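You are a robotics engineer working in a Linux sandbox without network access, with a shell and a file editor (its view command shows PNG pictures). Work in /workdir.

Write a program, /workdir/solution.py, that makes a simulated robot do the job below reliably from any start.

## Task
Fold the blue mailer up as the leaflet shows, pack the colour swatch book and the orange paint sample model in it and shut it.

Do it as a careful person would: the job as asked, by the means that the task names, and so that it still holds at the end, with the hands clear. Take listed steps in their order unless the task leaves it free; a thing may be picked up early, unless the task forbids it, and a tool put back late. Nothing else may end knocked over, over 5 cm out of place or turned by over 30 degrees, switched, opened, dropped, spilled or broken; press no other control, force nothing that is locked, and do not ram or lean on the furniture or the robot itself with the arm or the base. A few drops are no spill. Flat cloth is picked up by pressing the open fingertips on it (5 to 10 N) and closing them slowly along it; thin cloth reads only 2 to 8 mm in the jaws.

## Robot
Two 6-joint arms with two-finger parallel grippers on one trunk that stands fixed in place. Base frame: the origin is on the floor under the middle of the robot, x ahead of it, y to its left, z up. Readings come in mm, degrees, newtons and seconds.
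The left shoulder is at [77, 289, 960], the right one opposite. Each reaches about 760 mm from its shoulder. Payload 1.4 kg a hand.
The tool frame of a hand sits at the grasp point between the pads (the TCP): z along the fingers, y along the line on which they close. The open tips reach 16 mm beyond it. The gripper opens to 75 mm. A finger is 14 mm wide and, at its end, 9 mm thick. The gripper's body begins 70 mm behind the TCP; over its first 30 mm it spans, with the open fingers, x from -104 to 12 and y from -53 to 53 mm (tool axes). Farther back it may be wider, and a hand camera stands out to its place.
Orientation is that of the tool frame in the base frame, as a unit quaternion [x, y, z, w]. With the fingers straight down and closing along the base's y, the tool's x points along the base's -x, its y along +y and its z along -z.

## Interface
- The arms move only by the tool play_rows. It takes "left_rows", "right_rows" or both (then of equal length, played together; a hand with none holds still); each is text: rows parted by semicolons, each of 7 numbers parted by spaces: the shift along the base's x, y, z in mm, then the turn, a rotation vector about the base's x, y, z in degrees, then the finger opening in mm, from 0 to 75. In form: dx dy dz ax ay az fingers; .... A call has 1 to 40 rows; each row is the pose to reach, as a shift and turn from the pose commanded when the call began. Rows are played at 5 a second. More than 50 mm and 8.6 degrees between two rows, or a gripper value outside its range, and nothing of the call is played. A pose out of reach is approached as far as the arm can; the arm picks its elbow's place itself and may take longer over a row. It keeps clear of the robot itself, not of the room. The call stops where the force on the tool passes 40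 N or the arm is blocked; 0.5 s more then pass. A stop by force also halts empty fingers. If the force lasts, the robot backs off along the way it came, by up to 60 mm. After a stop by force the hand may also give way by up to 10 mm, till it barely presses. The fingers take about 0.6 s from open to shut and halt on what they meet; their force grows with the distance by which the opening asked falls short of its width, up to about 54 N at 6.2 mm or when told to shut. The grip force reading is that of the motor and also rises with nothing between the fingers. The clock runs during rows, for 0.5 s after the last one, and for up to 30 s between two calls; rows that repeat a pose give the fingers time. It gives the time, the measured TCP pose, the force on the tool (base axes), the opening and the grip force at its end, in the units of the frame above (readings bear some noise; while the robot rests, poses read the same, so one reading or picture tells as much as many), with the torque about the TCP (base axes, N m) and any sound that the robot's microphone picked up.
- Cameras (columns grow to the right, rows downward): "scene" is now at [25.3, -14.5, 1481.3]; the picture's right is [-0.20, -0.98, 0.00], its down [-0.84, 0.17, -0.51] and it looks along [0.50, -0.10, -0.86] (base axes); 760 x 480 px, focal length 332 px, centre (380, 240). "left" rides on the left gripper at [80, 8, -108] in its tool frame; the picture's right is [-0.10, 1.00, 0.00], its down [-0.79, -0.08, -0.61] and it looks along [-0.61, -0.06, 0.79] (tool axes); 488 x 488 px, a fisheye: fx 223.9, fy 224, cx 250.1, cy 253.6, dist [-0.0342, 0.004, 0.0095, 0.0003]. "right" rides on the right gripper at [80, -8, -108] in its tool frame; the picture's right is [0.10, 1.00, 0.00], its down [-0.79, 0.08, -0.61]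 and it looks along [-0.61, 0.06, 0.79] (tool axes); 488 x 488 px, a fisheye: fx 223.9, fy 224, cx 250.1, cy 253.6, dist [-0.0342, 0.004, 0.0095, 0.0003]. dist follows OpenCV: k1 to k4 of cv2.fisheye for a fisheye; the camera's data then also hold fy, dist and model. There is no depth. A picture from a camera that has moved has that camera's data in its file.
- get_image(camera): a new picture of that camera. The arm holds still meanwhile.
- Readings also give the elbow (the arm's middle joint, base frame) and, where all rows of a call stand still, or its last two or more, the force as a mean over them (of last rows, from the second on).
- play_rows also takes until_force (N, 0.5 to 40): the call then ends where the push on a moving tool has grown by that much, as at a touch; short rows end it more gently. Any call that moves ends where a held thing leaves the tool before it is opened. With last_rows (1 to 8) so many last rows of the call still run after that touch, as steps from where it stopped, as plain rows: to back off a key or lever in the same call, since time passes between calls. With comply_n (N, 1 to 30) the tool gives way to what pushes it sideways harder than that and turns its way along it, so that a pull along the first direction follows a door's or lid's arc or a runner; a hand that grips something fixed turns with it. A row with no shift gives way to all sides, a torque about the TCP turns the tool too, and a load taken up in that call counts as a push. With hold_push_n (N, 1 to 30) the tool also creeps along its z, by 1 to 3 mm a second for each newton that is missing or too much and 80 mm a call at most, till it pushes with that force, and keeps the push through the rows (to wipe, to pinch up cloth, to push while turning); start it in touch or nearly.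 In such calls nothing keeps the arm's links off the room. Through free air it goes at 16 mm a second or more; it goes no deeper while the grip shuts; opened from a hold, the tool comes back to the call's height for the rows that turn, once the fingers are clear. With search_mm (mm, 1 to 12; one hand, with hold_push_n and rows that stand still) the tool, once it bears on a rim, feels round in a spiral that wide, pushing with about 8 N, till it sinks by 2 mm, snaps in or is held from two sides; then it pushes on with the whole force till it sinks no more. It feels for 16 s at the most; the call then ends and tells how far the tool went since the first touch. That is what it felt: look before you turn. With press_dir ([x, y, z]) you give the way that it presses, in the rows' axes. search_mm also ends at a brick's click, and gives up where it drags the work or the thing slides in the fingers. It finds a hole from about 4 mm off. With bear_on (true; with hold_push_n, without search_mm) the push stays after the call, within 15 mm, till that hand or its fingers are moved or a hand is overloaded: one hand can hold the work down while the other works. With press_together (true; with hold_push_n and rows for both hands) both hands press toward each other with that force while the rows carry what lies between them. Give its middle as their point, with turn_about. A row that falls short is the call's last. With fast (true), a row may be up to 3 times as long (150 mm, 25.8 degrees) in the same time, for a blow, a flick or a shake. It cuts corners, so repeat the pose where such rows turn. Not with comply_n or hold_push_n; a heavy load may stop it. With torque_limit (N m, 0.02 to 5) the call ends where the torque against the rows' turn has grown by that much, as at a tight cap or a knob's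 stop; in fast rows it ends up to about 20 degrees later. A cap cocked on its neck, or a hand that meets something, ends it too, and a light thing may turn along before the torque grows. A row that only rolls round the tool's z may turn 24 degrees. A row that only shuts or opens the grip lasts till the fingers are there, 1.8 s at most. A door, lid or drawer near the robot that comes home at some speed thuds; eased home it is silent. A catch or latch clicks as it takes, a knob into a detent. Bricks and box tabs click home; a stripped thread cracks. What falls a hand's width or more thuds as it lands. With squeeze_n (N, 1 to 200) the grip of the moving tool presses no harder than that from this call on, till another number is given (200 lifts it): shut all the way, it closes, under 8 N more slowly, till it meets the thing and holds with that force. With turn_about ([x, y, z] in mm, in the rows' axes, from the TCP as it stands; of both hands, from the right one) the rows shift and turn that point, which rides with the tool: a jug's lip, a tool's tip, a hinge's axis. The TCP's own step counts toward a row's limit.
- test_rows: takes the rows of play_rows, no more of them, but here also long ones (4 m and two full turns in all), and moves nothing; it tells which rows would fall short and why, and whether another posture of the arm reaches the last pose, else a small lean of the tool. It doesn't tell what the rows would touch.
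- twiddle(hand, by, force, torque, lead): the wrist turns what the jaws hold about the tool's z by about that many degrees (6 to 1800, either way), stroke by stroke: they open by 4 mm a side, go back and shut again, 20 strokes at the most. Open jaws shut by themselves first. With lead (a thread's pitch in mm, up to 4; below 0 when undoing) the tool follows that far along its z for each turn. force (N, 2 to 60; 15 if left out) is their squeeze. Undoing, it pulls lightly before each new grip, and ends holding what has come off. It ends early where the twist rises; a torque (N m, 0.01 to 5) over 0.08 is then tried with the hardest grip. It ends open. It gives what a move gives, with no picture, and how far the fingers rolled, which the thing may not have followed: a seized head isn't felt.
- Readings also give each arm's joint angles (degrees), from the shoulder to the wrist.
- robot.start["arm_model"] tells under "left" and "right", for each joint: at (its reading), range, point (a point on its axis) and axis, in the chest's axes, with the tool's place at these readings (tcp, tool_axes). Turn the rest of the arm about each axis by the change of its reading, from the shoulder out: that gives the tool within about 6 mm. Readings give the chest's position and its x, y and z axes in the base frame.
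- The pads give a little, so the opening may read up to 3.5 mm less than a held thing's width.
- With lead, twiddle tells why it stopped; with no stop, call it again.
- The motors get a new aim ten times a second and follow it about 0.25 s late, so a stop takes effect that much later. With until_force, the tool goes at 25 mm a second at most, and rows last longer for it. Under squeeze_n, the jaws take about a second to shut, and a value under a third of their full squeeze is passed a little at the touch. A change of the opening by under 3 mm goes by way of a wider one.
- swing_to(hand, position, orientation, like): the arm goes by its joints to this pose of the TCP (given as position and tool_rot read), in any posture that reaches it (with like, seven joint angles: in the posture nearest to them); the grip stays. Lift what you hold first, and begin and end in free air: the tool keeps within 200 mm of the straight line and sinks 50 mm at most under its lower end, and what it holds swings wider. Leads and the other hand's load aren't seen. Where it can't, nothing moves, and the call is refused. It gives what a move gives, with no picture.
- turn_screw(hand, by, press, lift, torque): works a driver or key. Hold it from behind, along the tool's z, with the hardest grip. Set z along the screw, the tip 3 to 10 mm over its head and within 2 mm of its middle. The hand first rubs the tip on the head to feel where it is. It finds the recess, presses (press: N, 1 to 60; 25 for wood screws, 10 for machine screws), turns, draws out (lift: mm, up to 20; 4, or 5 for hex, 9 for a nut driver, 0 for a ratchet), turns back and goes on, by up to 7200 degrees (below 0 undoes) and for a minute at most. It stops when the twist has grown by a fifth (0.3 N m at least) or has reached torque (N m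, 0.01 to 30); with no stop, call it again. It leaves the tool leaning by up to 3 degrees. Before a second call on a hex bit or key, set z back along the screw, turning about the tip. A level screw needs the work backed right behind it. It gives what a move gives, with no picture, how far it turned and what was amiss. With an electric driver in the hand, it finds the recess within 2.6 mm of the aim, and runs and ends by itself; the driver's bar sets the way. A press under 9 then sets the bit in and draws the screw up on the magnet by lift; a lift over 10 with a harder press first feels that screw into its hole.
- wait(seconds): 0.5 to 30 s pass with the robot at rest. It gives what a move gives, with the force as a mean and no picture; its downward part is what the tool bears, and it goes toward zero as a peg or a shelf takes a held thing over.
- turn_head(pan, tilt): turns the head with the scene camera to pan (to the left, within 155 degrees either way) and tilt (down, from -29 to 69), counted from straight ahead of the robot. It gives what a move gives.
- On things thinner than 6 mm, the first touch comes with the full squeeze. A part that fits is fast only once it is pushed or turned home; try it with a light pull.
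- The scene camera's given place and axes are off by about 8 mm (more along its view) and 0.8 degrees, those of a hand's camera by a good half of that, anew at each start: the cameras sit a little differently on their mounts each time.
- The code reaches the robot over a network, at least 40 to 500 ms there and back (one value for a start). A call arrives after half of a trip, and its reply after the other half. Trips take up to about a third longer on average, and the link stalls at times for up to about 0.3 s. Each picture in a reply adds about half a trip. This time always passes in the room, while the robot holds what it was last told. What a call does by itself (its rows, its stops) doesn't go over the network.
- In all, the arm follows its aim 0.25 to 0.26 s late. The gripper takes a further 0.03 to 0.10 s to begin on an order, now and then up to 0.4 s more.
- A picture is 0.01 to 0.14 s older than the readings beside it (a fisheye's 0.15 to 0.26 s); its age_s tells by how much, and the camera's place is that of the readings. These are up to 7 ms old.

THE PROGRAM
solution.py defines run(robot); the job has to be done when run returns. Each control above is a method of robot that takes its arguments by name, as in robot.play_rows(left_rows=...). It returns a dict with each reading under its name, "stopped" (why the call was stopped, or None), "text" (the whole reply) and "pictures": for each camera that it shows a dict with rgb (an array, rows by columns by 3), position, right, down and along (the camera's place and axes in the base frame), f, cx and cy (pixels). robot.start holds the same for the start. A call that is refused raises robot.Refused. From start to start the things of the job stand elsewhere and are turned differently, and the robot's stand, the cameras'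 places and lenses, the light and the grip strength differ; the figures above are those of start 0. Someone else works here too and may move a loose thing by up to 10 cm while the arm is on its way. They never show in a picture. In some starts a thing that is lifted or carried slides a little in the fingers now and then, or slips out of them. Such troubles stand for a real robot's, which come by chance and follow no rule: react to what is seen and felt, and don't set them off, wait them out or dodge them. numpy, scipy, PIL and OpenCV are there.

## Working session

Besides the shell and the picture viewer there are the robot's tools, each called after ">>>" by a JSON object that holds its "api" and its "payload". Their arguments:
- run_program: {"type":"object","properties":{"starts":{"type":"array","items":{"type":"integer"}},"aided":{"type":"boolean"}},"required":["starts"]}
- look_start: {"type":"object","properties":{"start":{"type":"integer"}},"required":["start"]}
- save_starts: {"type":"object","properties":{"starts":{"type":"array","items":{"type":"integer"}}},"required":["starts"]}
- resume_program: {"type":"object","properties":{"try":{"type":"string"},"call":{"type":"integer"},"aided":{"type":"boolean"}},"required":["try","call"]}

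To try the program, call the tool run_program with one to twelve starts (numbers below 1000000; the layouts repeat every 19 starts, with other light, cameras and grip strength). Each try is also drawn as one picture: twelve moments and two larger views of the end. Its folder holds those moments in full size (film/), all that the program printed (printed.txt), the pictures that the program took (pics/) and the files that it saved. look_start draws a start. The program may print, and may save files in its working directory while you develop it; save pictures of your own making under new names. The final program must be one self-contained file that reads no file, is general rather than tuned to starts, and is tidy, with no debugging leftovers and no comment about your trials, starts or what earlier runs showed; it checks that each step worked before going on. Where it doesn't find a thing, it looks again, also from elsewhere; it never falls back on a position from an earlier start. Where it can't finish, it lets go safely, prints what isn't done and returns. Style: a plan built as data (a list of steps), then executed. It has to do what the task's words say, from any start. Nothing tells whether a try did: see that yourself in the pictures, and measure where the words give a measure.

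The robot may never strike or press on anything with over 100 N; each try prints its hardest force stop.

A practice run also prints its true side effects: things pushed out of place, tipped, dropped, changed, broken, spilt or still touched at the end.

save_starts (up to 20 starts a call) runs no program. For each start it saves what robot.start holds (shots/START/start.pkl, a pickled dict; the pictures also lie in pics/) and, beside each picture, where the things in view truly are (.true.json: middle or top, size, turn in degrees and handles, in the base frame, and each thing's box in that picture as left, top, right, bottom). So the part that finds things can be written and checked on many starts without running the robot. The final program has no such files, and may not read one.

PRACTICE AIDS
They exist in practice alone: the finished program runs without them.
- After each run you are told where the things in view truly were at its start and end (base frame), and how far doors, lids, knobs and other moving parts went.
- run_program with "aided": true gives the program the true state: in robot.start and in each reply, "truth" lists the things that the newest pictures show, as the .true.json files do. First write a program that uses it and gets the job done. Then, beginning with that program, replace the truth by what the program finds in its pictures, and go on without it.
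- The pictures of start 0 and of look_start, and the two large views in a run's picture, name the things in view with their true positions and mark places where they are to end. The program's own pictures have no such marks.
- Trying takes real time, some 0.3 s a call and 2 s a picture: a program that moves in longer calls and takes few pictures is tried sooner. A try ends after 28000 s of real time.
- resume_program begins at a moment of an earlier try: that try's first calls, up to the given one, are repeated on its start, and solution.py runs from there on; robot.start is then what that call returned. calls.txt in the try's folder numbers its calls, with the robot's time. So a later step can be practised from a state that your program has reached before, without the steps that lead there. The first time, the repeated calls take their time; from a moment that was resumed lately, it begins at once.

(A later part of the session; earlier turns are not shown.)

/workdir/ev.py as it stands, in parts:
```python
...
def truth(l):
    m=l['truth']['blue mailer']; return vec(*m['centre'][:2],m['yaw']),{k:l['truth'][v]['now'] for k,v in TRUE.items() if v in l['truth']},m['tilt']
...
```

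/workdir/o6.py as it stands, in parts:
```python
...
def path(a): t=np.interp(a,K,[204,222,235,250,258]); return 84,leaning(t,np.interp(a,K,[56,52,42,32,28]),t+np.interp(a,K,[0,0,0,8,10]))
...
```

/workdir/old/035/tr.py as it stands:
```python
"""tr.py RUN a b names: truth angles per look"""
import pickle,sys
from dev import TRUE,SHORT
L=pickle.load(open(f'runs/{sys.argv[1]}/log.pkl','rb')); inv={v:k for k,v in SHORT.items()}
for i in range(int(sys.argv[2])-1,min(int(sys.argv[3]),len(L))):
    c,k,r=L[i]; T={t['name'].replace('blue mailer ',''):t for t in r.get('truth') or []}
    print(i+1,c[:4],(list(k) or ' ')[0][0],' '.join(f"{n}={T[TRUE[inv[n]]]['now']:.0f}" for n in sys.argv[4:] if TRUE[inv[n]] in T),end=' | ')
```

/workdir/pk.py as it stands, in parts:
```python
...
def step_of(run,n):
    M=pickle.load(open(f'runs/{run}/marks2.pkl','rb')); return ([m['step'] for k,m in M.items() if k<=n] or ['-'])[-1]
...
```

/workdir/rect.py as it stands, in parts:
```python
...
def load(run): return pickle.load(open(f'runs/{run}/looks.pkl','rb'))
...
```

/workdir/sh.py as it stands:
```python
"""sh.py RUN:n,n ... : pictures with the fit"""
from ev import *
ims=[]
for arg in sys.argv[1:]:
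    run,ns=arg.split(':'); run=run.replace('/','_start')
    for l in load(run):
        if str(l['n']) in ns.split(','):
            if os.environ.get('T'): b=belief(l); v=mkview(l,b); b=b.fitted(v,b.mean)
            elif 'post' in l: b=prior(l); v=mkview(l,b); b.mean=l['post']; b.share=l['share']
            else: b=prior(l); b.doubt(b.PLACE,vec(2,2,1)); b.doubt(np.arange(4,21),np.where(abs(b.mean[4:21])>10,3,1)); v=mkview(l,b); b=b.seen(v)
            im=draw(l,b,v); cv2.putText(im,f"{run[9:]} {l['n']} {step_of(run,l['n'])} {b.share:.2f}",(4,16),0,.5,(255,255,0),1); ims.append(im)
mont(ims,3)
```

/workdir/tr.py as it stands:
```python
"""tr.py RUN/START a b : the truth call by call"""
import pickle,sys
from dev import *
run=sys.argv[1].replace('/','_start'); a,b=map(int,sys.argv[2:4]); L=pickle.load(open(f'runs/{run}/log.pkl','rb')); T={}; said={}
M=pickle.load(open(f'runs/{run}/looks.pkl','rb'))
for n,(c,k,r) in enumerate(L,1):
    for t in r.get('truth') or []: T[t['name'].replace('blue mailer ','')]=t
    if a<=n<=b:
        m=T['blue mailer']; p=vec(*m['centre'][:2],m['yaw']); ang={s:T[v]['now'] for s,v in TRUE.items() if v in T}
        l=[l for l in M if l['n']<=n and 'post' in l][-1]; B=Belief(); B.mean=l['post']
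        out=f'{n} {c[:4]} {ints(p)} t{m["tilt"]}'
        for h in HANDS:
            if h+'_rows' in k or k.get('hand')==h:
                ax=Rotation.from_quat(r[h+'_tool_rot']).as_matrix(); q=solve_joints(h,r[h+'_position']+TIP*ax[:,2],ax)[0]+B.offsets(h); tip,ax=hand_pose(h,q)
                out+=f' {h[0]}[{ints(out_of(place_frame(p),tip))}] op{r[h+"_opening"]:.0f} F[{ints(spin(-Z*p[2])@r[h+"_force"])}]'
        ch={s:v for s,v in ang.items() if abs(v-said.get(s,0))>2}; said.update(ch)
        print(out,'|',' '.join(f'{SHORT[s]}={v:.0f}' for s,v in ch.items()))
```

```bash
cd /workdir; export OMP_NUM_THREADS=1 OPENBLAS_NUM_THREADS=1; timeout 300 python3 sh.py 041/95:647,665,672,673 041/97:594,601,611,626 041/98:508,516,546; cat pk.py
```

```text
from rect import *
def step_of(run,n):
    M=pickle.load(open(f'runs/{run}/marks2.pkl','rb')); return ([m['step'] for k,m in M.items() if k<=n] or ['-'])[-1]
def mont(ims,cols,name='v/m.png'):
    h=max(i.shape[0] for i in ims); w=max(i.shape[1] for i in ims); ims=[np.pad(i,((0,h-i.shape[0]),(0,w-i.shape[1]),(0,0))) for i in ims]; ims+=[0*ims[0]]*(-len(ims)%cols)
    cv2.imwrite(name,np.vstack([np.hstack(ims[i:i+cols]) for i in range(0,len(ims),cols)])[...,::-1])
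```

View /workdir/v/m.png

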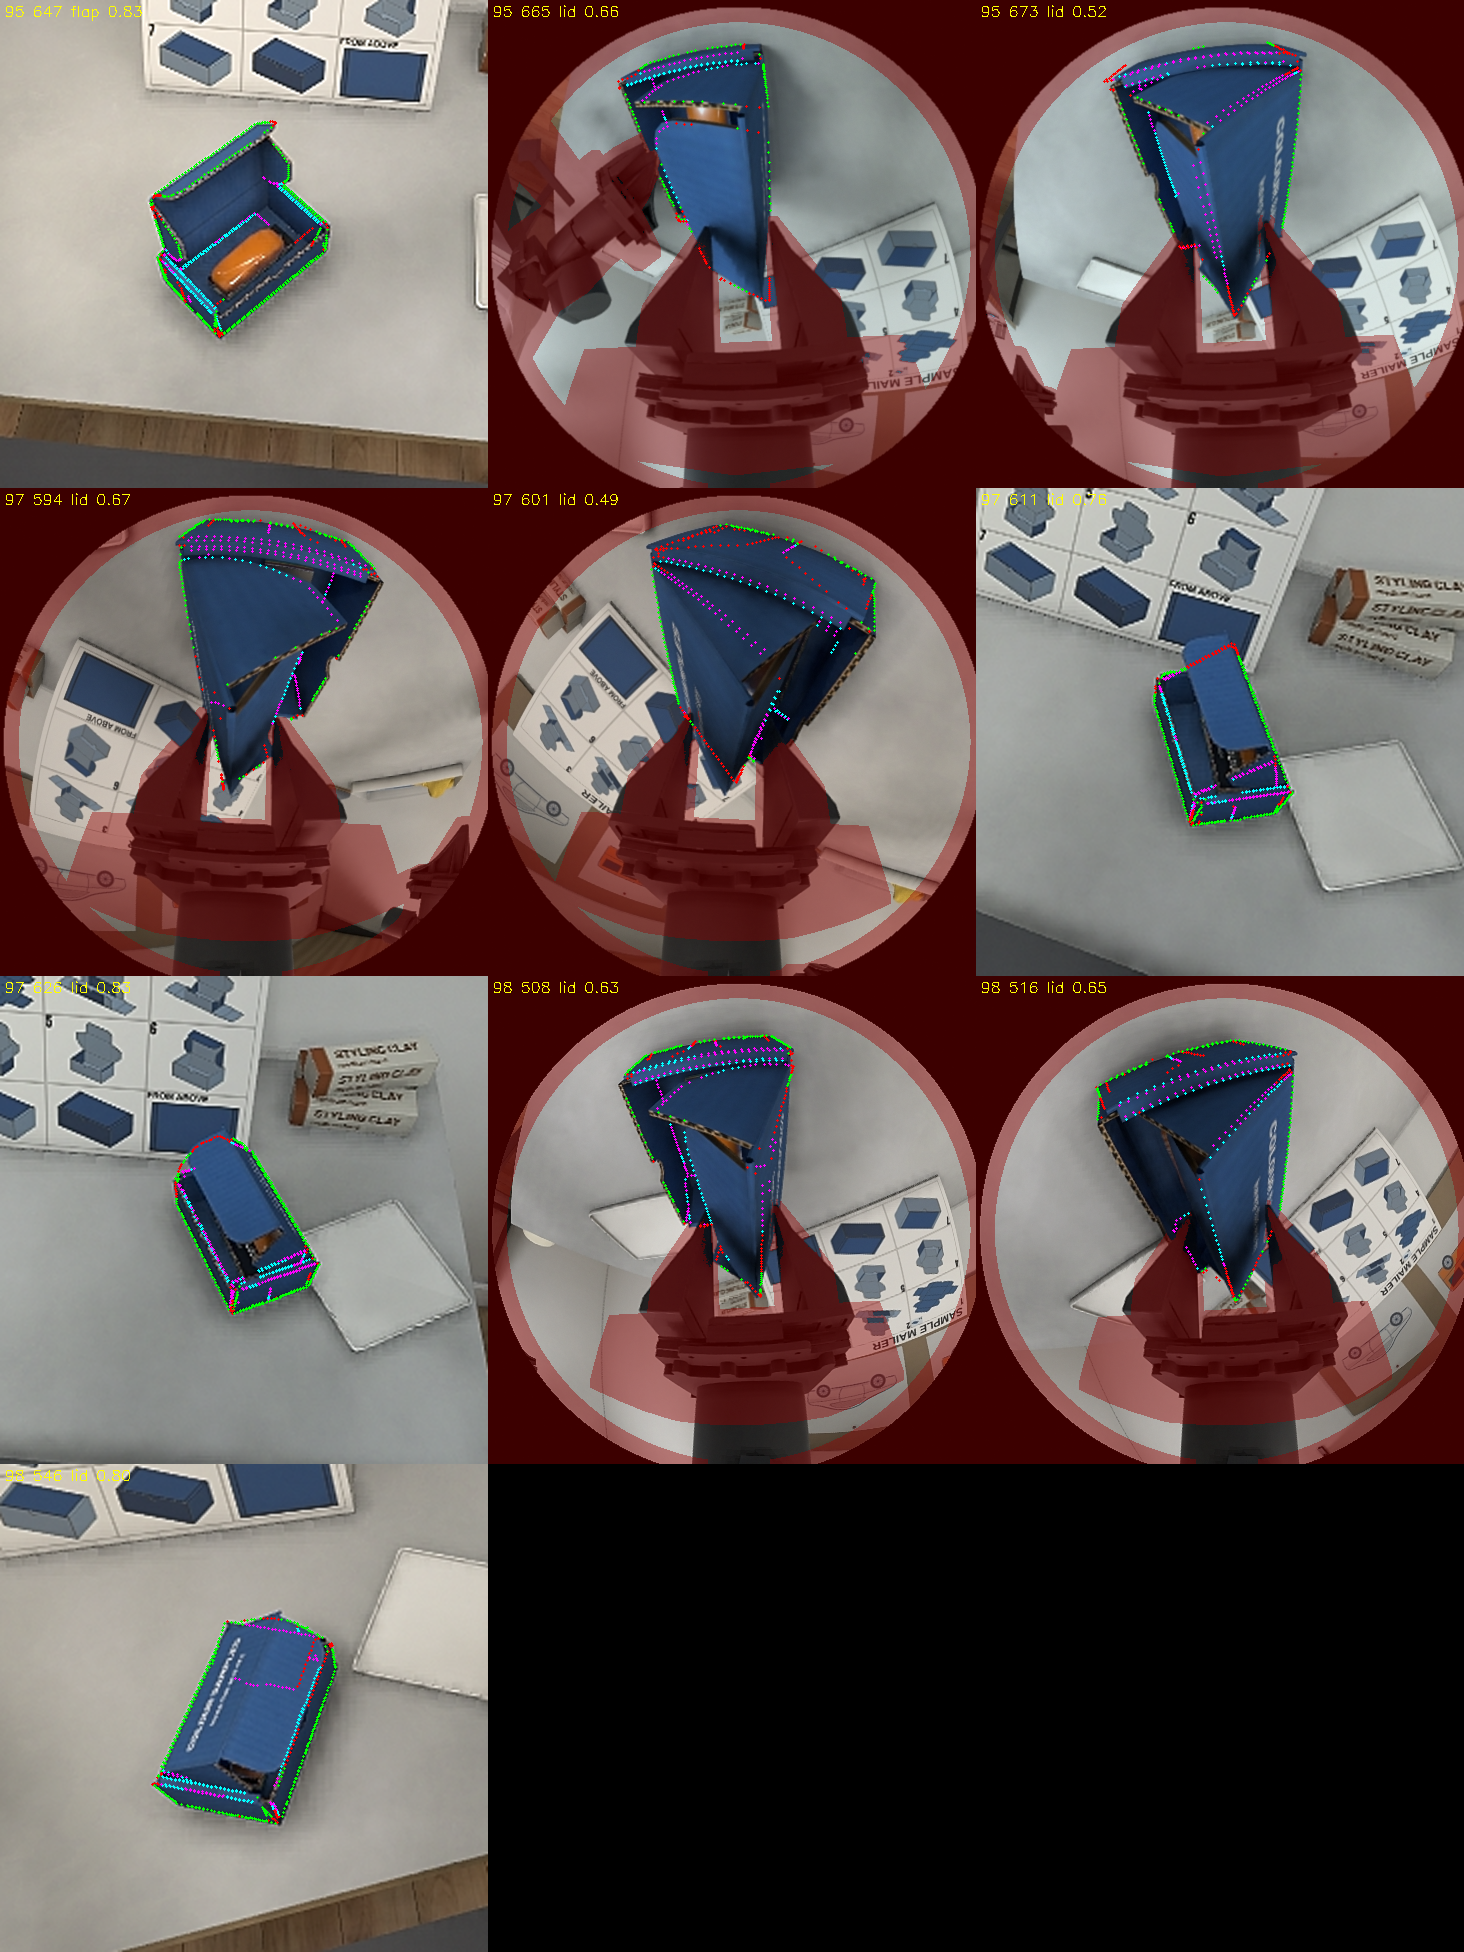

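```bash
cd /workdir; set -f; ./lg 041 103,104,109 '== left wing' | grep -v -E 'fold [0-9]|BEFORE' | cut -c1-130 | awk '/^#/{n=0} n++<42'
```

```text
# 041_start103
476 == left wing | 
486 pinch l[-27 61 191] F[0 -2 0] op2 err[-3 -4 y1] | 
489 flap held l[-25 34 167] F[0 0 6] op2 err[-3 -8 y0] z3 t3 | fl=88
493 look left 0.80 [4 12 -6]
493 -- flap | fl=50
495 == flap | 
503 backstop r[-1 -57 5] F[1 -8 15] op0 err[1 6 y2] | 
514 looked l[2 46 150] F[0 -1 5] op35 err[0 2 y1] | 
515 arc 13 l[2 31 130] F[-2 -1 2] op34 err[0 2 y1] | B=88 lid=7 fl=136
516 arc 20 l[2 17 128] F[3 3 3] op40 err[0 2 y1] | B=91 lid=10 fl=129
517 arc 28 l[2 11 124] F[0 2 3] op42 err[0 2 y1] | lid=14
518 arc 36 l[3 2 116] F[0 2 4] op42 err[0 2 y1] | lid=25
519 backstop r[-3 -60 5] F[1 -7 15] op0 err[0 2 y1] | 
522 looked l[1 5 115] F[1 2 4] op42 err[-3 3 y1] | 
523 arc 32 l[1 1 116] F[-1 1 3] op42 err[-2 -1 y1] | fl=126
524 arc 41 l[2 -6 110] F[-2 2 5] op42 err[-2 -1 y1] | lid=32
525 arc 50 l[3 -6 105] F[0 1 6] op42 err[-2 -1 y1] | fl=132
526 arc 59 l[4 -5 99] F[-2 2 8] op42 err[-2 -1 y1] | 
527 arc 68 l[8 -12 86] F[1 1 7] op41 err[1 -8 y3] | lid=40 fl=137 lw=88
528 look left 0.65 [-3 10 -2] lid~56/40
528 looked l[5 -2 84] F[1 1 7] op41 | 
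530 arc 62 l[4 -26 77] F[2 0 7] op41 err[1 -40 y1] | lid=28
531 arc 68 l[1 -27 71] F[-1 1 5] op48 err[0 -42 y0] | fl=125
532 arc 74 l[-2 -19 68] F[3 1 8] op54 err[-2 -33 y-2] | fl=102
TROUBLE ['shut:692', 'tuck:675', 'look:67']
lid: the left camera does not find the mailer where it should be
543 look scene 0.86 [0] lid~36/19 fl~95/80
543 AFTER err[-1 2 y-179] | F=84 B=91 lid=19 fl=80 lfe=89 lbe=90 lo=90 lt=81 li=98 lw=85 rfe=89 rbe=89 ro=90 rt=92 ri=87 rw=86 at 
544 look scene 0.81 [0] lid~36/19 fl~95/80
546 look left 0.59 [4 -3 -4] B~81/91 lid~34/19 fl~96/80
TROUBLE ['shut:692', 'tuck:672', 'pinch_ridge:634']
lid: the left camera does not find the mailer where it should be
557 look scene 0.80 [0] fl~117/80
557 AFTER err[-1 0 y-179] | F=84 B=91 lid=37 fl=80 lfe=89 lbe=90 lo=90 lt=81 li=98 lw=88 rfe=89 rbe=89 ro=90 rt=92 ri=87 rw=87 at 
558 look scene 0.80 [0] fl~118/80
TROUBLE ['shut:692', 'tuck:672', 'pinch_ridge:627']
lid: the left camera does not find the mailer where it should be
566 look scene 0.82 [0] fl~118/80
566 AFTER err[0 1 y-179] | F=84 B=91 lid=37 fl=80 lfe=89 lbe=90 lo=90 lt=81 li=98 lw=88 rfe=89 rbe=89 ro=90 rt=92 ri=87 rw=87 at 4
567 look scene 0.81 [0] fl~118/80
TROUBLE ['shut:692', 'tuck:672', 'pinch_ridge:627']
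# 041_start104
536 == left wing err[-4 2 y1] | 
544 look right 0.80 [3 -5 -2] lt~73/86
545 pinch r[26 65 188] F[2 0 0] op2 err[-1 -3 y0] | 
547 flap held r[24 34 168] F[0 -1 6] op2 err[-6 0 y2] | lid=6 fl=80
551 look right 0.78 [-2 -4 -4] lt~72/86
551 -- flap err[-5 -4 y1] | lid=1 fl=45
553 look scene 0.87 [0] lt~72/86
553 == flap err[-5 -1 y1] | 
556 look left 0.88 [-1 -2 -3] lt~71/86
561 backstop l[-1 -58 3] F[-1 -5 13] op0 err[-6 0 y0] | 
563 look right 0.72 [4 3 2] lt~71/86
571 look right 0.80 [-1 -2 1] lt~71/86
571 looked r[-2 45 152] F[2 -1 5] op35 err[-3 -2 y0] | 
572 arc 14 r[-7 28 134] F[6 0 4] op38 err[-3 -2 y0] | lid=9 fl=129
573 arc 21 r[-6 17 128] F[3 2 3] op39 err[-3 -2 y0] | B=91
574 arc 29 r[-6 11 125] F[-1 2 3] op40 err[-3 -2 y0] | lid=13
575 arc 36 r[-5 1 117] F[3 4 2] op40 err[-2 -2 y0] | lid=25
576 backstop l[2 -59 3] F[0 -5 14] op0 err[-2 -2 y-1] | fl=125
TROUBLE ['shut:692', 'tuck:669', 'break_lid:663']
lid: the right camera does not find the mailer where it should be
585 look scene 0.82 [0] fl~122/77 lt~71/86
585 AFTER err[-4 -3 y1] | F=85 B=88 lid=9 fl=77 lfe=89 lbe=89 lo=90 lt=86 li=93 lw=87 rfe=89 rbe=90 ro=90 rt=81 ri=98 rw=87 at 367
TROUBLE ['shut:692', 'tuck:669', 'break_lid:650']
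lid: the left arm has no way there
589 AFTER err[-4 -6 y2] | F=85 B=88 lid=9 fl=77 lfe=89 lbe=89 lo=90 lt=86 li=93 lw=87 rfe=89 rbe=90 ro=90 rt=81 ri=98 rw=87 at 367
TROUBLE ['shut:692', 'tuck:669', 'break_lid:650']
lid: the left arm has no way there
593 AFTER err[-4 -6 y2] | F=85 B=88 lid=9 fl=77 lfe=89 lbe=89 lo=90 lt=86 li=93 lw=87 rfe=89 rbe=90 ro=90 rt=81 ri=98 rw=87 at 367
TROUBLE ['shut:692', 'tuck:669', 'break_lid:650']
lid: the left arm has no way there
597 AFTER err[-4 -6 y2] | F=85 B=88 lid=9 fl=77 lfe=89 lbe=89 lo=90 lt=86 li=93 lw=87 rfe=89 rbe=90 ro=90 rt=81 ri=98 rw=87 at 367
TROUBLE ['shut:692', 'tuck:669', 'break_lid:650']
lid: the left arm has no way there
598 == lid err[-4 -6 y2] | 
GAVE UP lid
601 END err[-4 -6 y2] | F=85 B=88 lid=9 fl=77 lfe=89 lbe=89 lo=90 lt=86 li=93 lw=87 rfe=89 rbe=90 ro=90 rt=81 ri=98 rw=87 col[-1 -
t 1157.4 {'roll_side:507': 5, 'roll_side:509': 5}
marks survey:1 front wall:17 back wall:58 back wall upright:91 lback ear:102 lfront ear:125 louter wall:156 linner wall:175 rback 
# 041_start109
470 == left wing err[10 0 y-1] | 
480 pinch l[-29 55 190] F[0 0 0] op2 err[7 -4 y-2] | 
483 flap held l[-25 27 167] F[0 -1 6] op2 err[14 -8 y-3] | fl=83
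487 -- flap err[11 -8 y-3] | fl=47
489 == flap err[10 -9 y-2] | 
497 backstop r[1 -56 2] F[1 -9 17] op0 err[11 0 y-1] | 
507 looked l[4 41 147] F[0 -1 4] op35 err[12 -4 y-2] | 
508 arc 11 l[5 30 134] F[2 0 3] op37 err[12 -4 y-1] | lid=8 fl=129
509 arc 19 l[5 20 131] F[4 2 4] op39 err[12 -4 y-1] | B=91
510 arc 28 l[4 11 126] F[1 2 4] op42 err[12 -4 y-1] | lid=14 fl=125
511 arc 36 l[4 1 117] F[3 0 6] op42 err[12 -4 y-1] | lid=24
512 backstop r[1 -59 2] F[1 -7 15] op0 err[12 -4 y-1] | 
TROUBLE ['shut:692', 'tuck:669', 'break_lid:663']
lid: the left camera does not find the mailer where it should be
lid: the mailer is not to be found
lid: the mailer is not to be found
FAILED LinAlgError('SVD did not converge') ['whole:117', 'carry_out:46', 'recover:79', 'recover:131', 'find_mailer:70', 'find_mail
554 END err[-290 81 y67] z0 t16 | F=83 B=89 lid=10 fl=74 lfe=90 lbe=90 lo=90 lt=82 li=97 lw=88 rfe=89 rbe=89 ro=90 rt=81 ri=98 rw=
t 1136.3 {'roll_side:507': 11, 'roll_side:509': 11, 'tight pick:524': -10, 'pack:574': 4, 'pack:573 pick:524': 6}
marks survey:1 front wall:16 back wall:87 back wall upright:120 lback ear:131 lfront ear:154 louter wall:185 linner wall:204 rback
23:30
```

```bash
cd /workdir; export OMP_NUM_THREADS=1 OPENBLAS_NUM_THREADS=1; cat > st.py <<'E'
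from ev import *
import collections
S=collections.defaultdict(list)
for run in sorted(os.listdir('runs')):
    if run[:3] not in ('039','040','041') or not os.path.exists(f'runs/{run}/looks.pkl'): continue
    for l in load(run):
        st=step_of(run,l['n']); p,a,t=truth(l)
        if st in ('right back ear','right front ear','right outer wall') :
            for k in ('front','back','left outer','left top','left inner','left front ear','left back ear'): S['1 '+k].append(a[k])
        if st in ('swatch book','paint sample','right wing','left wing','flap','lid'):
            for k in a:
                if k not in ('lid','flap') and ('wing' not in k or st in ('flap','lid')): S['2 '+k].append(a[k])
for k,v in S.items(): print(k,len(v),np.percentile(v,[0,5,25,50,75,95,100]))
E
timeout 500 python3 st.py
```

```text
1 front 301 [77.  83.  85.5 86.2 86.8 87.  87.9]
1 back 301 [77.7 83.9 87.5 88.4 89.2 90.6 90.9]
1 left outer 301 [25.2 89.5 89.5 89.6 89.6 89.6 89.6]
1 left top 301 [16.7 80.1 81.6 83.4 84.9 87.  93.6]
1 left inner 301 [ 3.9 85.7 93.7 95.5 97.3 99.  99.1]
1 left front ear 301 [86.1 89.4 89.4 89.4 89.4 89.4 89.4]
1 left back ear 301 [74.2 89.4 89.4 89.4 89.4 89.5 89.5]
2 front 973 [80.7 81.6 83.6 85.1 86.  86.8 87.4]
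2 back 973 [77.5 84.3 86.7 87.4 88.4 91.3 91.3]
2 left front ear 973 [86.  88.  89.4 89.4 89.4 89.5 89.6]
2 left back ear 973 [74.5 83.4 89.4 89.4 89.4 89.5 89.5]
2 left outer 973 [25.3 63.9 89.5 89.5 89.6 89.6 89.6]
2 left top 973 [16.6 54.8 81.8 84.  85.6 86.5 93.3]
2 left inner 973 [ 3.9 53.2 93.  95.2 97.3 98.4 99. ]
2 right front ear 973 [81.1 86.1 89.4 89.4 89.4 89.4 89.5]
2 right back ear 973 [88.9 89.2 89.4 89.4 89.4 89.4 89.5]
2 right outer 973 [51.6 74.4 89.5 89.6 89.6 89.6 89.6]
2 right top 973 [42.5 64.8 81.1 81.7 85.4 92.5 93.8]
2 right inner 973 [69.3 79.1 93.7 97.5 98.  98.9 99.5]
2 left wing 247 [84.5 84.7 86.3 87.5 88.5 90.6 92.4]
2 right wing 247 [84.9 85.6 87.3 88.  89.9 93.  94. ]
```

```bash
cd /workdir; grep -h -A3 "wing held" runs/04[01]*/log.txt | grep -E "wing held|-- .* wing" | sed 's/ err\[[^]]*\]//' | cut -c1-90 | paste - - | head -40; for r in runs/041*; do echo $r $(grep END $r/log.txt | grep -o -E "(lo|lt|li|ro|rt|ri|lw|rw)=[0-9-]*"); done; set -f; ./lg 041 110 '== left outer' | cut -c1-140 | head -40
```

```text
452 wing held r[44 27 121] F[3 -1 1] op0 | rw=148	456 -- right wing | rw=88
484 wing held l[-45 29 119] F[-1 0 1] op0 | lw=147	488 -- left wing | lw=87
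445 wing held r[45 28 121] F[2 -1 1] op0 | rw=148	449 -- right wing | rw=87
476 wing held l[-45 29 119] F[-2 -0 1] op0 | lw=146	480 -- left wing | lw=86
499 wing held r[44 28 120] F[3 -1 1] op0 | rw=148	503 -- right wing | rw=88
531 wing held l[-44 28 119] F[-1 -0 1] op0 | lw=147	535 -- left wing | lw=87
440 wing held r[44 30 120] F[2 -1 1] op0 | lid=4 rw=145	444 -- right wing | rw=86
471 wing held l[-44 30 120] F[-1 -1 1] op0 | lw=144	475 -- left wing | lw=85
500 wing held r[44 30 120] F[2 -1 1] op0 | lid=4 rw=148	504 -- right wing | rw=87
531 wing held l[-44 32 121] F[-2 -0 1] op0 | lw=148	535 -- left wing | lw=88
414 wing held r[44 28 120] F[2 -1 0] op0 | lid=2 rw=146	418 -- right wing | rw=86
445 wing held l[-46 29 121] F[-2 -0 1] op0 | lw=146	449 -- left wing | lw=86
421 wing held r[44 28 120] F[2 -1 1] op0 | rw=148	425 -- right wing | rw=88
452 wing held l[-44 29 119] F[-2 -0 0] op0 | lw=149	456 -- left wing | lw=88
422 wing held r[45 28 120] F[2 -1 0] op0 | lid=1 rw=149	426 -- right wing | rw=88
453 wing held l[-45 29 120] F[-2 -0 1] op0 | lw=147	457 -- left wing | lw=87
434 wing held r[44 29 119] F[3 -1 0] op0 | rw=149	438 -- right wing | rw=88
465 wing held l[-45 30 121] F[-1 -0 1] op0 | lw=150	469 -- left wing | lw=89
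592 wing held r[45 28 118] F[2 -1 0] op0 | rw=152	596 -- right wing | rw=90
623 wing held l[-45 27 120] F[-1 -0 1] op0 | lw=145	627 -- left wing | lw=86
411 wing held r[45 30 119] F[3 -1 0] op0 | rw=150	415 -- right wing | rw=88
442 wing held l[-44 29 119] F[-2 0 0] op0 | lw=148	446 -- left wing | lw=88
515 wing held r[46 29 118] F[2 -1 0] op0 | lid=2 rw=151	519 -- right wing | rw=89
546 wing held l[-44 30 119] F[-2 0 1] op0 | lw=146	550 -- left wing | lw=86
427 wing held r[44 29 121] F[2 -1 0] op0 | rw=150	431 -- right wing | rw=89
458 wing held l[-44 29 119] F[-2 0 0] op0 | lw=149	462 -- left wing | lw=88
runs/041_start103 lo=90 lt=81 li=98 lw=88 ro=90 rt=92 ri=87 rw=87
runs/041_start104 lo=90 lt=86 li=93 lw=87 ro=90 rt=81 ri=98 rw=87
runs/041_start106 lo=90 lt=81 li=98 lw=89 ro=90 rt=90 ri=90 rw=89
runs/041_start107 lo=90 lt=83 li=96 lw=89 ro=90 rt=85 ri=94 rw=89
runs/041_start108 lo=90 lt=86 li=93 lw=89 ro=90 rt=91 ri=88 rw=89
runs/041_start109 lo=90 lt=82 li=97 lw=88 ro=90 rt=81 ri=98 rw=87
runs/041_start110 lo=52 lt=23 li=71 lw=20
runs/041_start111 lo=90 lt=82 li=98 ro=90 rt=82 ri=98
runs/041_start95 lo=90 lt=86 li=93 lw=86 ro=90 rt=82 ri=97 rw=90
runs/041_start96 lo=90 lt=85 li=95 lw=89 ro=90 rt=82 ri=97 rw=89
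runs/041_start97 lo=90 lt=84 li=95 lw=86 ro=90 rt=82 ri=97 rw=89
runs/041_start98 lo=90 lt=83 li=96 lw=88 ro=90 rt=81 ri=98 rw=89
# 041_start110
213 == left outer wall err[-10 1 y1] z11 t1 | 
221 look right 0.69 [1 0 4] lo~43/33 lt~10/36
222 pinch r[53 96 139] F[0 2 0] op2 err[-9 -6 y2] z6 t6 | F=85 B=75
226 look left 0.66 [-2 -4 8] lo~44/32 lt~11/36
226 upright l[-218 -22 45] F[1 -2 2] op0 err[-10 -5 y2] z6 t6 | B=91
TROUBLE ['roll_side:495', 'look:67', 'look:41']
left inner wall: the left camera does not find the mailer where it should be
240 BEFORE err[-9 -33 y3] z8 t8 | F=84 B=74 lid=24 lfe=84 lbe=89 lo=38 lt=39 lw=20 rfe=-12
249 look scene 0.81 [0] lid~7/18 lw~1/20
249 AFTER err[-7 -6 y1] z8 t8 | F=84 B=75 lid=18 lfe=84 lbe=89 lo=38 lt=39 lw=20 rfe=-12 at 436 -57 -105 site 186 602 302 -1
250 look scene 0.81 [0] lid~6/18 lw~1/20
TROUBLE ['roll_side:483', 'settle:192', 'pinch:291']
left inner wall: the right camera does not find the mailer where it should be
252 BEFORE err[-7 -6 y1] z8 t8 | F=84 B=75 lid=18 lfe=84 lbe=89 lo=38 lt=39 lw=20 rfe=-12
256 look scene 0.82 [0] lid~7/18 lw~1/20
256 AFTER err[-8 -6 y1] z8 t8 | F=84 B=75 lid=18 lfe=84 lbe=89 lo=38 lt=39 lw=20 rfe=-12 at 436 -57 -105 site 186 602 302 -1
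257 look scene 0.81 [0] lid~7/18 lw~2/20
259 look right 0.61 [-5 1 0] lw~2/20
260 pinch r[54 76 150] F[0 0 1] op2 err[-12 -6 y1] z8 t8 | 
264 look left 0.70 [-2 17 -2] B~85/71 lid~-3/17 lw~2/20
264 upright l[-218 -5 26] F[0 -1 0] op0 err[-10 -3 y1] | B=71
279 look left 0.70 [2 -2 -1] B~86/71 lid~-5/23 lw~2/20
279 roll 90 l[-69 -14 68] F[-1 -4 2] op65 err[-9 -4 y0] | lid=23 lfe=88 lbe=110 lo=84 lt=81 li=15
285 roll 160 l[-71 -10 44] F[0 -14 28] op36 err[-9 -2 y1] | lfe=108 lbe=102 lo=92 lt=-5 li=127
286 closed l[-86 -1 16] F[1 -3 22] op8 err[-9 1 y0] | lfe=90 lbe=90 lt=56 li=123
288 stroke l[-83 -29 7] F[1 1 14] op15 err[-9 -21 y2] z4 t4 | B=69 lid=27 lt=51
291 stroke l[-84 -37 9] F[2 1 17] op13 err[-9 -29 y2] z6 t6 | 
294 stroke l[-86 -36 9] F[0 -1 18] op9 err[-9 -30 y1] z6 t6 | lt=58
TROUBLE ['roll_side:513', 'look:67', 'look:41']
left inner wall: the left camera does not find the mailer where it should be
297 BEFORE err[-8 -22 y1] z8 t9 | F=82 B=68 lid=30 lfe=85 lbe=88 lo=70 lt=26 li=77 lw=20 rfe=-12
306 look scene 0.80 [0] lw~2/20
306 AFTER err[-9 -3 y2] z6 t6 | F=82 B=70 lid=18 lfe=84 lbe=88 lo=52 lt=23 li=71 lw=20 rfe=-12 at 450 2 -95 site 186 602 302 -1
307 look scene 0.80 [0] lw~2/20
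309 look right 0.60 [1 -2 1] lw~2/20
310 pinch r[54 83 143] F[0 2 0] op2 err[-9 -3 y1] z6 t6 | 
TROUBLE ['roll_side:487', 'look:67', 'look:41']
left inner wall: the left camera does not find the mailer where it should be
314 BEFORE err[-10 -16 y1] z2 t2 | F=82 B=71 lid=18 lfe=84 lbe=88 lo=52 lt=23 li=71 lw=20 rfe=-12
```

```bash
cd /workdir; export OMP_NUM_THREADS=1 OPENBLAS_NUM_THREADS=1; set -f; ./lg 041 110 '== survey' | cut -c1-140 | head -42; python3 tr.py 041/110 194 242
```

```text
# 041_start110
16 == survey err[-1 5 y1] | at 366 271 -47 site 186 602 302 -1
23 pushed [380. 289. -36.] l[181 -48 5] F[-2 -10 10] op0 err[-2 6 y1] | 
27 found err[0 5 y0] | at 374 287 -41 site 186 602 302 -1
33 pushed [385. 307. -30.] l[183 -55 3] F[-7 -15 17] op0 err[-1 5 y0] | 
37 found err[0 5 y1] | at 378 305 -35 site 186 602 302 -1
43 pushed [374. 291. -30.] l[-176 31 8] F[1 5 10] op0 err[5 -21 y2] | 
47 found err[-3 3 y1] | at 368 281 -34 site 186 602 302 -1
53 pushed [381. 302. -23.] l[183 -48 2] F[-6 -12 13] op0 err[-4 4 y1] | 
57 found err[-3 4 y1] | at 372 299 -28 site 186 602 302 -1
63 pushed [382. 321. -17.] l[183 -42 2] F[-6 -11 14] op0 err[-4 6 y2] | 
67 found err[-3 5 y1] | at 374 319 -21 site 186 602 302 -1
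73 touch [0.1 0.6] l[-53 -81 2] F[0 1 9] op75 err[-3 5 y1] | 
78 squeezed 6.5 l[-51 -83 1] F[0 -1 19] op64 err[-3 1 y2] | 
79 lift 7.7 l[-52 -72 22] F[-1 -5 20] op56 err[-3 1 y2] | F=44
88 scoop 20 l[-51 -82 22] F[3 -5 4] op40 err[-3 6 y1] | F=18
89 pinch l[-59 -69 34] F[2 -1 0] op3 err[-6 19 y-2] z2 t1 | F=39
93 over l[-57 -12 25] F[-1 1 8] op2 err[-5 5 y2] | F=148 lfe=-27 rfe=-27
94 -- front wall err[-6 1 y1] z2 t1 | F=82 lfe=-12 rfe=-12
95 == front wall err[-1 5 y0] z2 t1 | 
103 pinch l[-57 -55 26] F[0 0 1] op2 err[-3 -2 y0] | lfe=-3
115 press l[-27 -18 2] F[0 0 13] op0 err[4 0 y3] | F=73 B=10 lid=8 lfe=-9
124 back held r[47 20 162] F[2 2 0] op0 err[3 1 y4] | B=101
127 -- back wall err[6 -1 y2] | B=53 lid=1
130 == back wall err[-3 -6 y1] | 
134 pinch r[54 141 121] F[1 0 0] op2 err[-3 -7 y2] | 
138 back over r[52 -74 82] F[0 0 4] op2 err[-17 -1 y3] | B=140 lid=10 rbe=-7
139 -- back wall upright err[-14 -4 y2] | B=80 lid=1 rbe=-1
140 == back wall upright err[-9 1 y1] | 
145 look left 0.76 [0 -6 2] F~83/73
157 ear held l[-57 28 32] F[-2 -1 0] op0 err[-8 -6 y2] | B=76 lbe=152
162 look left 0.83 [1 -2 -5] F~83/73
162 -- left back ear err[-10 6 y1] | lbe=90
163 == left back ear err[-9 4 y1] | 
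172 pinch r[55 -59 26] F[1 -1 1] op2 err[-8 1 y2] | B=78
189 ear held l[-59 -22 32] F[-1 0 0] op0 err[-10 1 y2] | F=88 lfe=142
193 -- left front ear err[-9 0 y2] | lfe=84
194 == left front ear err[-9 3 y2] | 
210 side up l[-88 -11 103] F[-1 0 1] op0 err[-10 4 y2] z13 t3 | F=92 lfe=88 lo=64 lt=65 li=8
212 look left 0.80 [-1 -1 -7] lo~50/33 lt~5/36
212 -- left outer wall err[-10 3 y2] z11 t1 | lfe=84 lo=33 lt=36 li=1
213 look scene 0.89 [0] lo~45/33 lt~10/36
194 get_ 469 -38 -97 t0 | F=88 B=78 lfe=84 lbe=90 rfe=-12
195 wait 469 -38 -97 t0 | 
196 play 469 -38 -97 t0 l[-230 -7 38] op0 F[-1 0 1] | 
197 get_ 469 -38 -97 t0 | 
198 play 463 -41 -97 t11 r[61 -63 89] op2 F[-1 1 -0] | F=61
199 play 464 -42 -97 t11 l[-187 -7 14] op0 F[1 -1 -0] | lo=3
200 play 458 -44 -97 t0 r[60 -63 32] op2 F[4 -4 20] | F=77 B=76 lo=7 lt=6 li=6
201 play 459 -43 -97 t2 l[-180 -2 39] op0 F[-4 5 -1] | lo=13 lt=11 li=11
202 play 459 -43 -97 t4 l[-171 -5 53] op0 F[-5 6 -0] | F=81 lo=16 lt=18 li=15
203 play 459 -43 -97 t7 l[-158 -8 66] op0 F[-5 6 1] | F=84 lt=34
204 play 459 -43 -97 t11 l[-135 -14 78] op0 F[-2 3 -0] | F=88 lo=23 lt=64
205 play 459 -43 -97 t11 l[-127 -15 86] op0 F[-2 3 -0] | lo=31 li=10
206 play 460 -42 -96 t1 r[63 -59 31] op2 F[2 -3 17] | F=90
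207 play 460 -42 -96 t2 l[-112 -10 97] op0 F[-1 3 1] | lfe=87 lo=42
208 play 460 -42 -96 t2 l[-96 -11 100] op0 F[-1 -0 1] | lo=52 lt=66
209 play 460 -42 -96 t3 l[-80 -12 103] op0 F[-2 0 2] | lo=64
210 wait 460 -42 -96 t3 | 
211 play 460 -42 -97 t1 l[-197 -12 46] op0 F[1 -5 0] | lfe=84 lo=33 lt=36 li=1
212 get_ 460 -42 -97 t1 | 
213 get_ 461 -42 -97 t1 | 
214 wait 461 -42 -97 t1 | 
215 play 461 -42 -97 t1 l[-415 -241 187] op0 F[0 1 -0] | 
216 play 468 -49 -108 t4 r[61 -56 34] op2 F[1 2 7] | F=85
217 play 468 -48 -107 t6 r[63 -54 34] op2 F[2 -2 4] | 
218 play 469 -48 -107 t6 r[64 -52 24] op30 F[-0 0 0] | 
219 play 469 -48 -107 t6 r[84 -54 79] op30 F[-2 1 -1] | 
220 play 469 -48 -107 t6 r[167 59 189] op62 F[-1 -2 0] | 
221 get_ 469 -48 -107 t6 | 
222 play 469 -48 -107 t6 r[65 100 138] op2 F[0 1 -0] | 
223 play 458 -52 -98 t5 r[62 95 140] op2 F[-0 -6 -1] | 
224 play 456 -52 -98 t6 r[64 59 145] op2 F[1 2 4] | B=91
225 play 456 -52 -98 t6 l[-208 -10 36] op0 F[1 -2 2] | 
226 get_ 456 -52 -98 t6 | 
227 play 456 -52 -98 t6 l[-175 -1 34] op0 F[2 -6 2] | 
228 play 456 -52 -98 t6 l[-155 1 59] op0 F[1 -2 -0] | 
229 play 456 -52 -98 t6 l[-142 -0 76] op0 F[-0 5 -0] | lo=40
230 play 456 -52 -98 t6 l[-128 0 85] op0 F[-0 4 -0] | lo=49
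231 play 456 -53 -98 t6 l[-126 -1 89] op0 F[-5 -0 -0] | li=-1
232 play 453 -64 -98 t6 l[-126 0 90] op0 F[-12 -1 2] | B=87 lid=6 lw=6
233 play 447 -77 -99 t6 l[-125 -2 90] op0 F[-19 -6 0] | B=79 lid=14 lt=40 li=2 lw=16 rw=3
234 play 437 -91 -102 t6 l[-116 -6 78] op0 F[-18 -6 -2] | B=50 lid=41 lo=41 lt=73 lw=55
235 play 435 -59 -102 t12 l[21 40 121] op51 F[-2 -9 2] | B=66 lid=31 lo=38 lw=24 rw=-2
236 play 436 -58 -100 t6 l[-73 37 76] op59 F[0 1 -0] | lid=25 lt=39 lw=20
237 play 436 -58 -100 t6 l[-72 22 69] op64 F[-2 -3 -1] | 
238 play 436 -58 -100 t6 l[-69 21 69] op65 F[-1 -1 0] | 
239 play 434 -56 -101 t8 r[64 76 141] op2 F[-0 1 4] | B=74
240 get_ 434 -56 -101 t8 | 
241 get_ 434 -56 -101 t8 | 
242 play 434 -56 -101 t8 l[-68 22 69] op75 F[1 1 -0] | 
```

```bash
cd /workdir; export OMP_NUM_THREADS=1 OPENBLAS_NUM_THREADS=1; timeout 300 python3 sh.py 041/110:194,197,212,213,221,226
```

```text
(no output)
```

View /workdir/v/m.png

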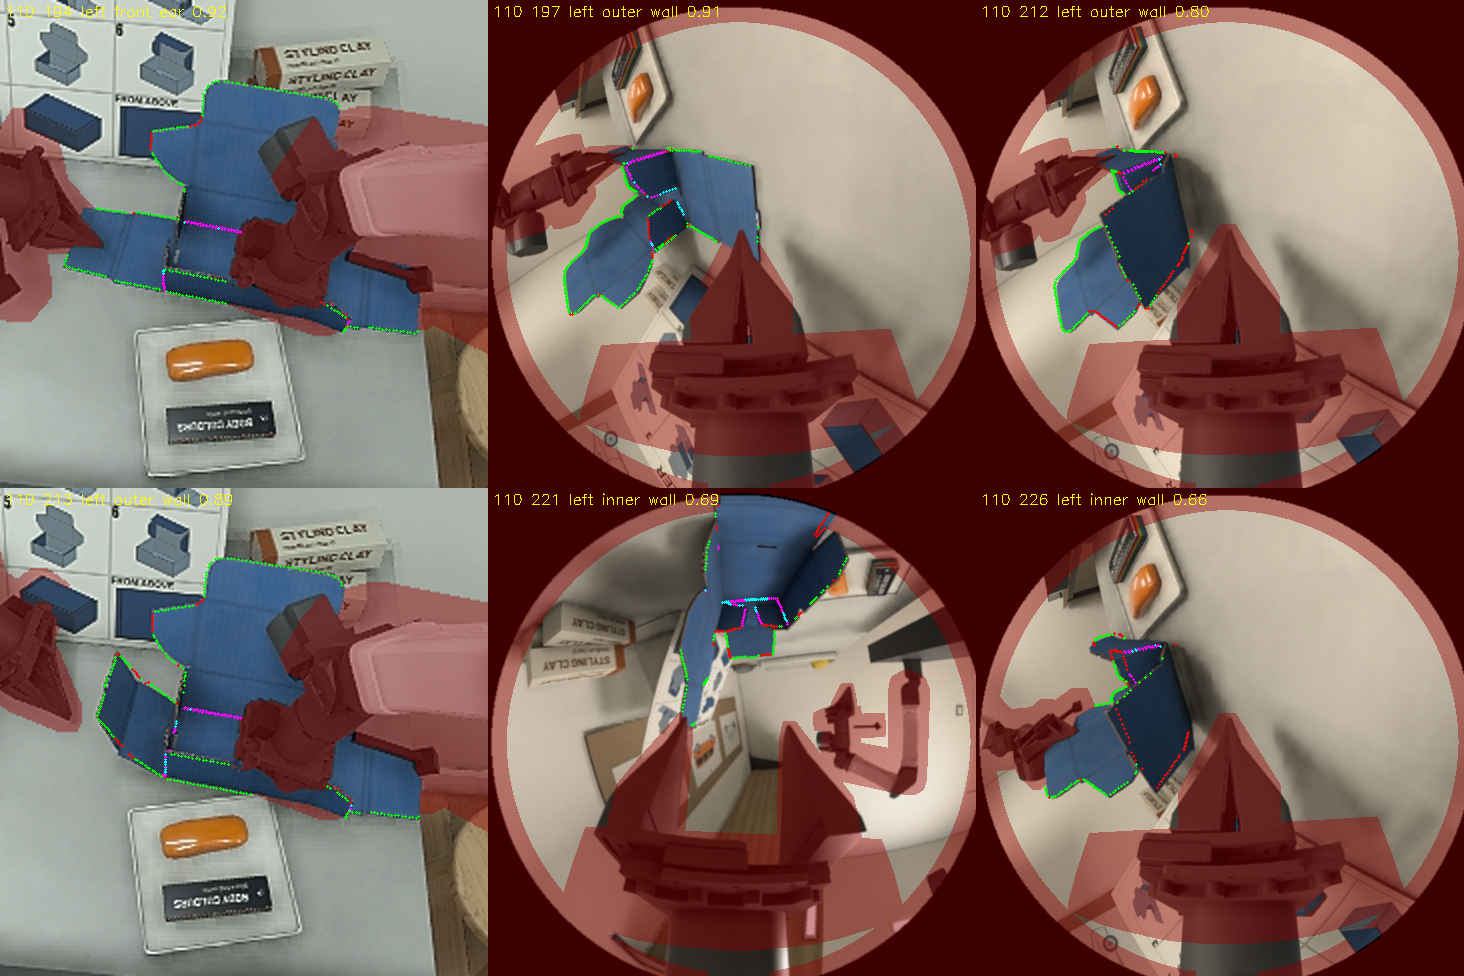

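```bash
cd /workdir; set -f; ./lg 041 111,95,97,104 '== right inner' | awk '/^#/{n=0} /== paint/{print; n=99} n++<44' | sed 's/F=8.*at /at /; s/| F=8.*/|/' | cut -c1-130
```

```text
# 041_start111
354 == right inner wall err[4 -7 y0] | 
365 item 0.39 [ -6. -10. 12.] err[5 -7 y-1] | lid=1
TROUBLE ['pack:573', 'pick:524', 'travel:211']
swatch book: a pose is out of the right arm's reach
365 BEFORE err[5 -7 y-1] |
371 AFTER err[5 -7 y-1] | at 370 134 -69 site 294 698 584 -178
389 item 0.43 [ -3. -12. 10.] err[5 -7 y-1] | 
TROUBLE ['pack:573', 'pick:524', 'travel:211']
swatch book: a pose is out of the right arm's reach
389 BEFORE err[5 -7 y-1] |
395 AFTER err[5 -7 y-1] | at 370 134 -69 site 294 698 584 -178
413 pinch l[-34 57 151] F[0 0 2] op2 err[6 -6 y-1] | 
421 item 0.43 [ -2. -10. 8.] err[5 -4 y-1] | 
TROUBLE ['pack:573', 'pick:524', 'travel:211']
swatch book: a pose is out of the right arm's reach
421 BEFORE err[5 -4 y-1] |
427 AFTER err[6 -5 y-1] | at 362 135 -88 site 294 698 584 -178
445 pinch r[54 56 149] F[1 -1 0] op2 err[5 -4 y0] | 
452 item 0.45 [ -2. -13. 8.] err[8 -2 y-1] | 
TROUBLE ['pack:573', 'pick:524', 'travel:211']
swatch book: a pose is out of the right arm's reach
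452 BEFORE err[8 -2 y-1] |
458 AFTER err[8 -3 y-1] | at 377 109 -108 site 294 698 584 -178
476 pinch r[56 59 149] F[1 -1 0] op2 err[7 1 y0] | 
483 item 0.50 [ 0. -12. 4.] err[9 1 y-1] | 
TROUBLE ['pack:573', 'pick:524', 'travel:211']
swatch book: a pose is out of the right arm's reach
483 == swatch book err[9 1 y-1] | col[139 283 11 y-139 t0] ora[87 338 12 y-134 t0]
GAVE UP swatch book
489 END err[9 1 y-1] |
t 1097.1 {}
marks survey:1 front wall:17 back wall:89 back wall upright:121 lback ear:132 lfront ear:155 louter wall:184 linner wall:203 rback
# 041_start95
325 == right inner wall err[10 8 y0] | 
339 item 0.40 [-10. -8. 14.] err[10 7 y0] | 
341 item 0.43 [ 12. 3. -10.] err[10 7 y0] | 
343 item 0.49 [ 0. -2. -10.] err[10 7 y0] | 
348 down r[399 -66 5] F[-1 -1 4] op63 err[10 7 y0] | 
350 picked r[397 -67 94] F[0 0 -2] op35 err[10 7 y0] | 
TROUBLE ['pack:575', 'look:67', 'look:41']
swatch book: the right camera does not find the mailer where it should be
352 BEFORE err[10 7 y0] |
363 AFTER err[10 7 y0] | at 414 107 -75 site 242 706 481 -286
381 item 0.33 [ -8. -37. 28.] err[10 7 y0] | 
383 item 0.50 [ 8. 30. -28.] err[10 7 y0] | 
385 item 0.76 [0. 4. 0.] err[10 7 y0] | 
390 down r[398 -60 5] F[0 -1 4] op64 err[10 7 y0] | 
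392 picked r[399 -61 93] F[0 -1 -1] op35 err[10 7 y0] | 
TROUBLE ['pack:575', 'look:67', 'look:41']
swatch book: the right camera does not find the mailer where it should be
394 BEFORE err[10 7 y0] |
405 AFTER err[10 7 y0] | at 414 107 -75 site 242 706 481 -286
423 pinch l[-55 54 152] F[0 -1 0] op2 err[13 12 y-1] | 
431 item 0.71 [0. 0. 2.] err[14 3 y-1] | 
436 down r[352 -193 15] F[0 -2 7] op64 err[14 3 y-1] | 
438 picked r[345 -200 95] F[0 0 -2] op35 err[14 3 y-1] | 
TROUBLE ['pack:575', 'look:67', 'look:41']
swatch book: the right camera does not find the mailer where it should be
440 BEFORE err[14 3 y-1] |
451 AFTER err[14 3 y-1] | at 426 107 -55 site 242 706 481 -286
469 pinch l[-36 54 152] F[0 0 2] op2 err[13 5 y-1] | 
477 item 0.72 [-2. -4. 0.] err[13 -2 y-1] | 
482 down r[260 -299 15] F[-3 -2 8] op64 err[13 -2 y-1] | 
484 picked r[253 -301 94] F[0 0 -3] op35 err[13 -2 y-1] | 
486 look right 0.65 [0 -3 -2]
490 STOP stopped in row 5 (right hand): the arm was blocked (forearm on something ou
TROUBLE ['pack:577', 'ease:178', 'go:170']
swatch book: stopped in row 5 (right hand): the arm was blocked (forearm on something outside); the commanded pose is now the meas
490 BEFORE err[17 21 y4] z3 t2 |
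503 AFTER err[14 -3 y-1] | at 449 118 -32 site 242 706 481 -286
521 pinch l[-36 56 148] F[0 0 1] op2 err[13 -1 y-1] z1 t1 | 
529 item 0.75 [ 0. -2. 0.] err[11 -5 y-1] | lid=1
534 down r[143 -378 19] F[-1 1 11] op64 err[11 -5 y-1] | 
536 picked r[134 -381 93] F[2 0 -2] op35 err[11 -5 y-1] | 
538 look right 0.60 [-1 -1 -2]
542 SET r[0 -4 18] F[-3 -4 6] op35 err[11 -5 y-2] |
571 == paint sample err[11 -6 y-1] | col[6 -3 10 y-179 t0] ora[0 -2 27 y1 t0]
# 041_start97
356 == right inner wall err[-4 8 y1] | 
368 item 0.83 [-4. -2. -2.] err[1 9 y1] | lid=1
373 down r[260 -140 4] F[0 0 3] op64 err[1 9 y1] | 
375 picked r[257 -140 94] F[2 3 -1] op35 err[1 9 y1] | 
TROUBLE ['pack:575', 'look:67', 'look:41']
swatch book: the right camera does not find the mailer where it should be
377 BEFORE err[1 9 y1] |
388 AFTER err[1 9 y1] | at 405 130 -53 site 202 622 436 -212
406 item 0.85 [-4. -4. -2.] err[1 9 y1] | 
411 down r[264 -145 4] F[0 -1 3] op64 err[1 9 y1] | 
413 picked r[262 -146 93] F[-1 1 -2] op35 err[1 9 y1] | 
TROUBLE ['pack:575', 'look:67', 'look:41']
swatch book: the right camera does not find the mailer where it should be
415 BEFORE err[1 9 y1] |
426 AFTER err[1 9 y1] | at 405 130 -53 site 202 622 436 -212
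444 pinch l[-34 57 151] F[0 0 2] op2 err[2 9 y1] | 
450 look scene 0.88 [0] rt~90/81
452 item 0.83 [-2. -5. -2.] err[3 7 y1] | 
457 down r[208 -224 5] F[0 0 3] op64 err[3 7 y1] | 
459 picked r[207 -226 94] F[-1 0 -2] op35 err[3 7 y1] | 
461 look right 0.67 [0 0 -1] rt~91/81
465 SET r[-1 -5 20] F[0 0 4] op35 err[3 13 y2] |
467 -- swatch book err[3 11 y2] |
470 == swatch book err[4 8 y1] | col[2 -12 10 y1 t0] ora[183 -282 12 y-18 t0]
476 item 0.78 [-4. -4. -2.] err[4 8 y1] | 
481 down r[184 -284 10] F[1 -1 7] op64 err[4 8 y1] | 
483 picked r[183 -286 94] F[-1 -1 -1] op38 err[4 8 y1] | 
489 SET r[0 -5 30] F[-1 0 5] op38 err[4 7 y1] |
491 -- paint sample err[4 7 y1] | lid=-1
494 == paint sample err[4 7 y1] | col[1 -11 10 y2 t0] ora[1 -4 27 y-3 t0]
# 041_start104
326 == right inner wall err[-3 5 y1] | 
336 look scene 0.92 [0] lt~77/86
338 item 0.83 [ 4. -1. 0.] err[-4 4 y0] | 
343 down r[279 87 6] F[0 -5 4] op64 err[-4 4 y0] | 
345 picked r[280 86 91] F[1 -7 -2] op35 err[-4 4 y0] | 
351 SET r[-1 -4 8] F[2 -2 2] op35 err[-2 5 y0] |
353 -- swatch book err[-3 1 y0] | 
356 == swatch book err[-3 5 y1] | col[-1 -4 10 y0 t0] ora[221 126 12 y-119 t0]
362 pinch r[52 55 149] F[0 0 0] op2 err[-4 4 y0] | lid=1
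370 item 0.68 [-1. -7. -2.] err[-5 4 y1] | 
375 down l[296 99 9] F[-3 -2 5] op64 err[-5 4 y1] | 
377 picked l[290 98 92] F[3 1 -2] op40 err[-5 4 y1] | 
TROUBLE ['pack:574', 'travel:235', 'play:153']
paint sample: the left arm fell short in row 20 (row 20: the arm would meet the robot's body; short by 15.0 mm and 2.0 degrees)
378 BEFORE err[-5 4 y1] |
390 AFTER err[-5 4 y1] | at 319 226 -68 site 234 714 506 -27
408 item 0.65 [ 3. -7. 0.] err[-5 4 y1] | 
413 down l[304 99 10] F[-1 -1 5] op64 err[-5 4 y1] | 
415 picked l[302 99 91] F[3 3 -2] op40 err[-5 4 y1] | 
TROUBLE ['pack:574', 'travel:235', 'play:153']
paint sample: the left arm fell short in row 21 (row 21: the arm would meet the robot's body; short by 10.0 mm and 2.0 degrees)
416 BEFORE err[-5 4 y1] |
428 AFTER err[-5 4 y1] | at 319 226 -68 site 234 714 506 -27
446 pinch r[54 53 149] F[1 -3 1] op2 err[-2 1 y1] | 
454 item 0.69 [ 0. -7. 2.] err[-5 2 y0] | 
459 down l[259 192 10] F[-2 -1 4] op64 err[-5 2 y0] | 
461 picked l[255 191 90] F[-1 -2 -2] op40 err[-5 2 y0] | 
467 SET l[-2 1 25] F[0 1 3] op40 err[-6 1 y1] |
469 -- paint sample err[-7 -3 y2] | 
472 == paint sample err[-6 2 y1] | col[-1 -4 10 y0 t0] ora[-1 -2 27 y-177 t0]
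```

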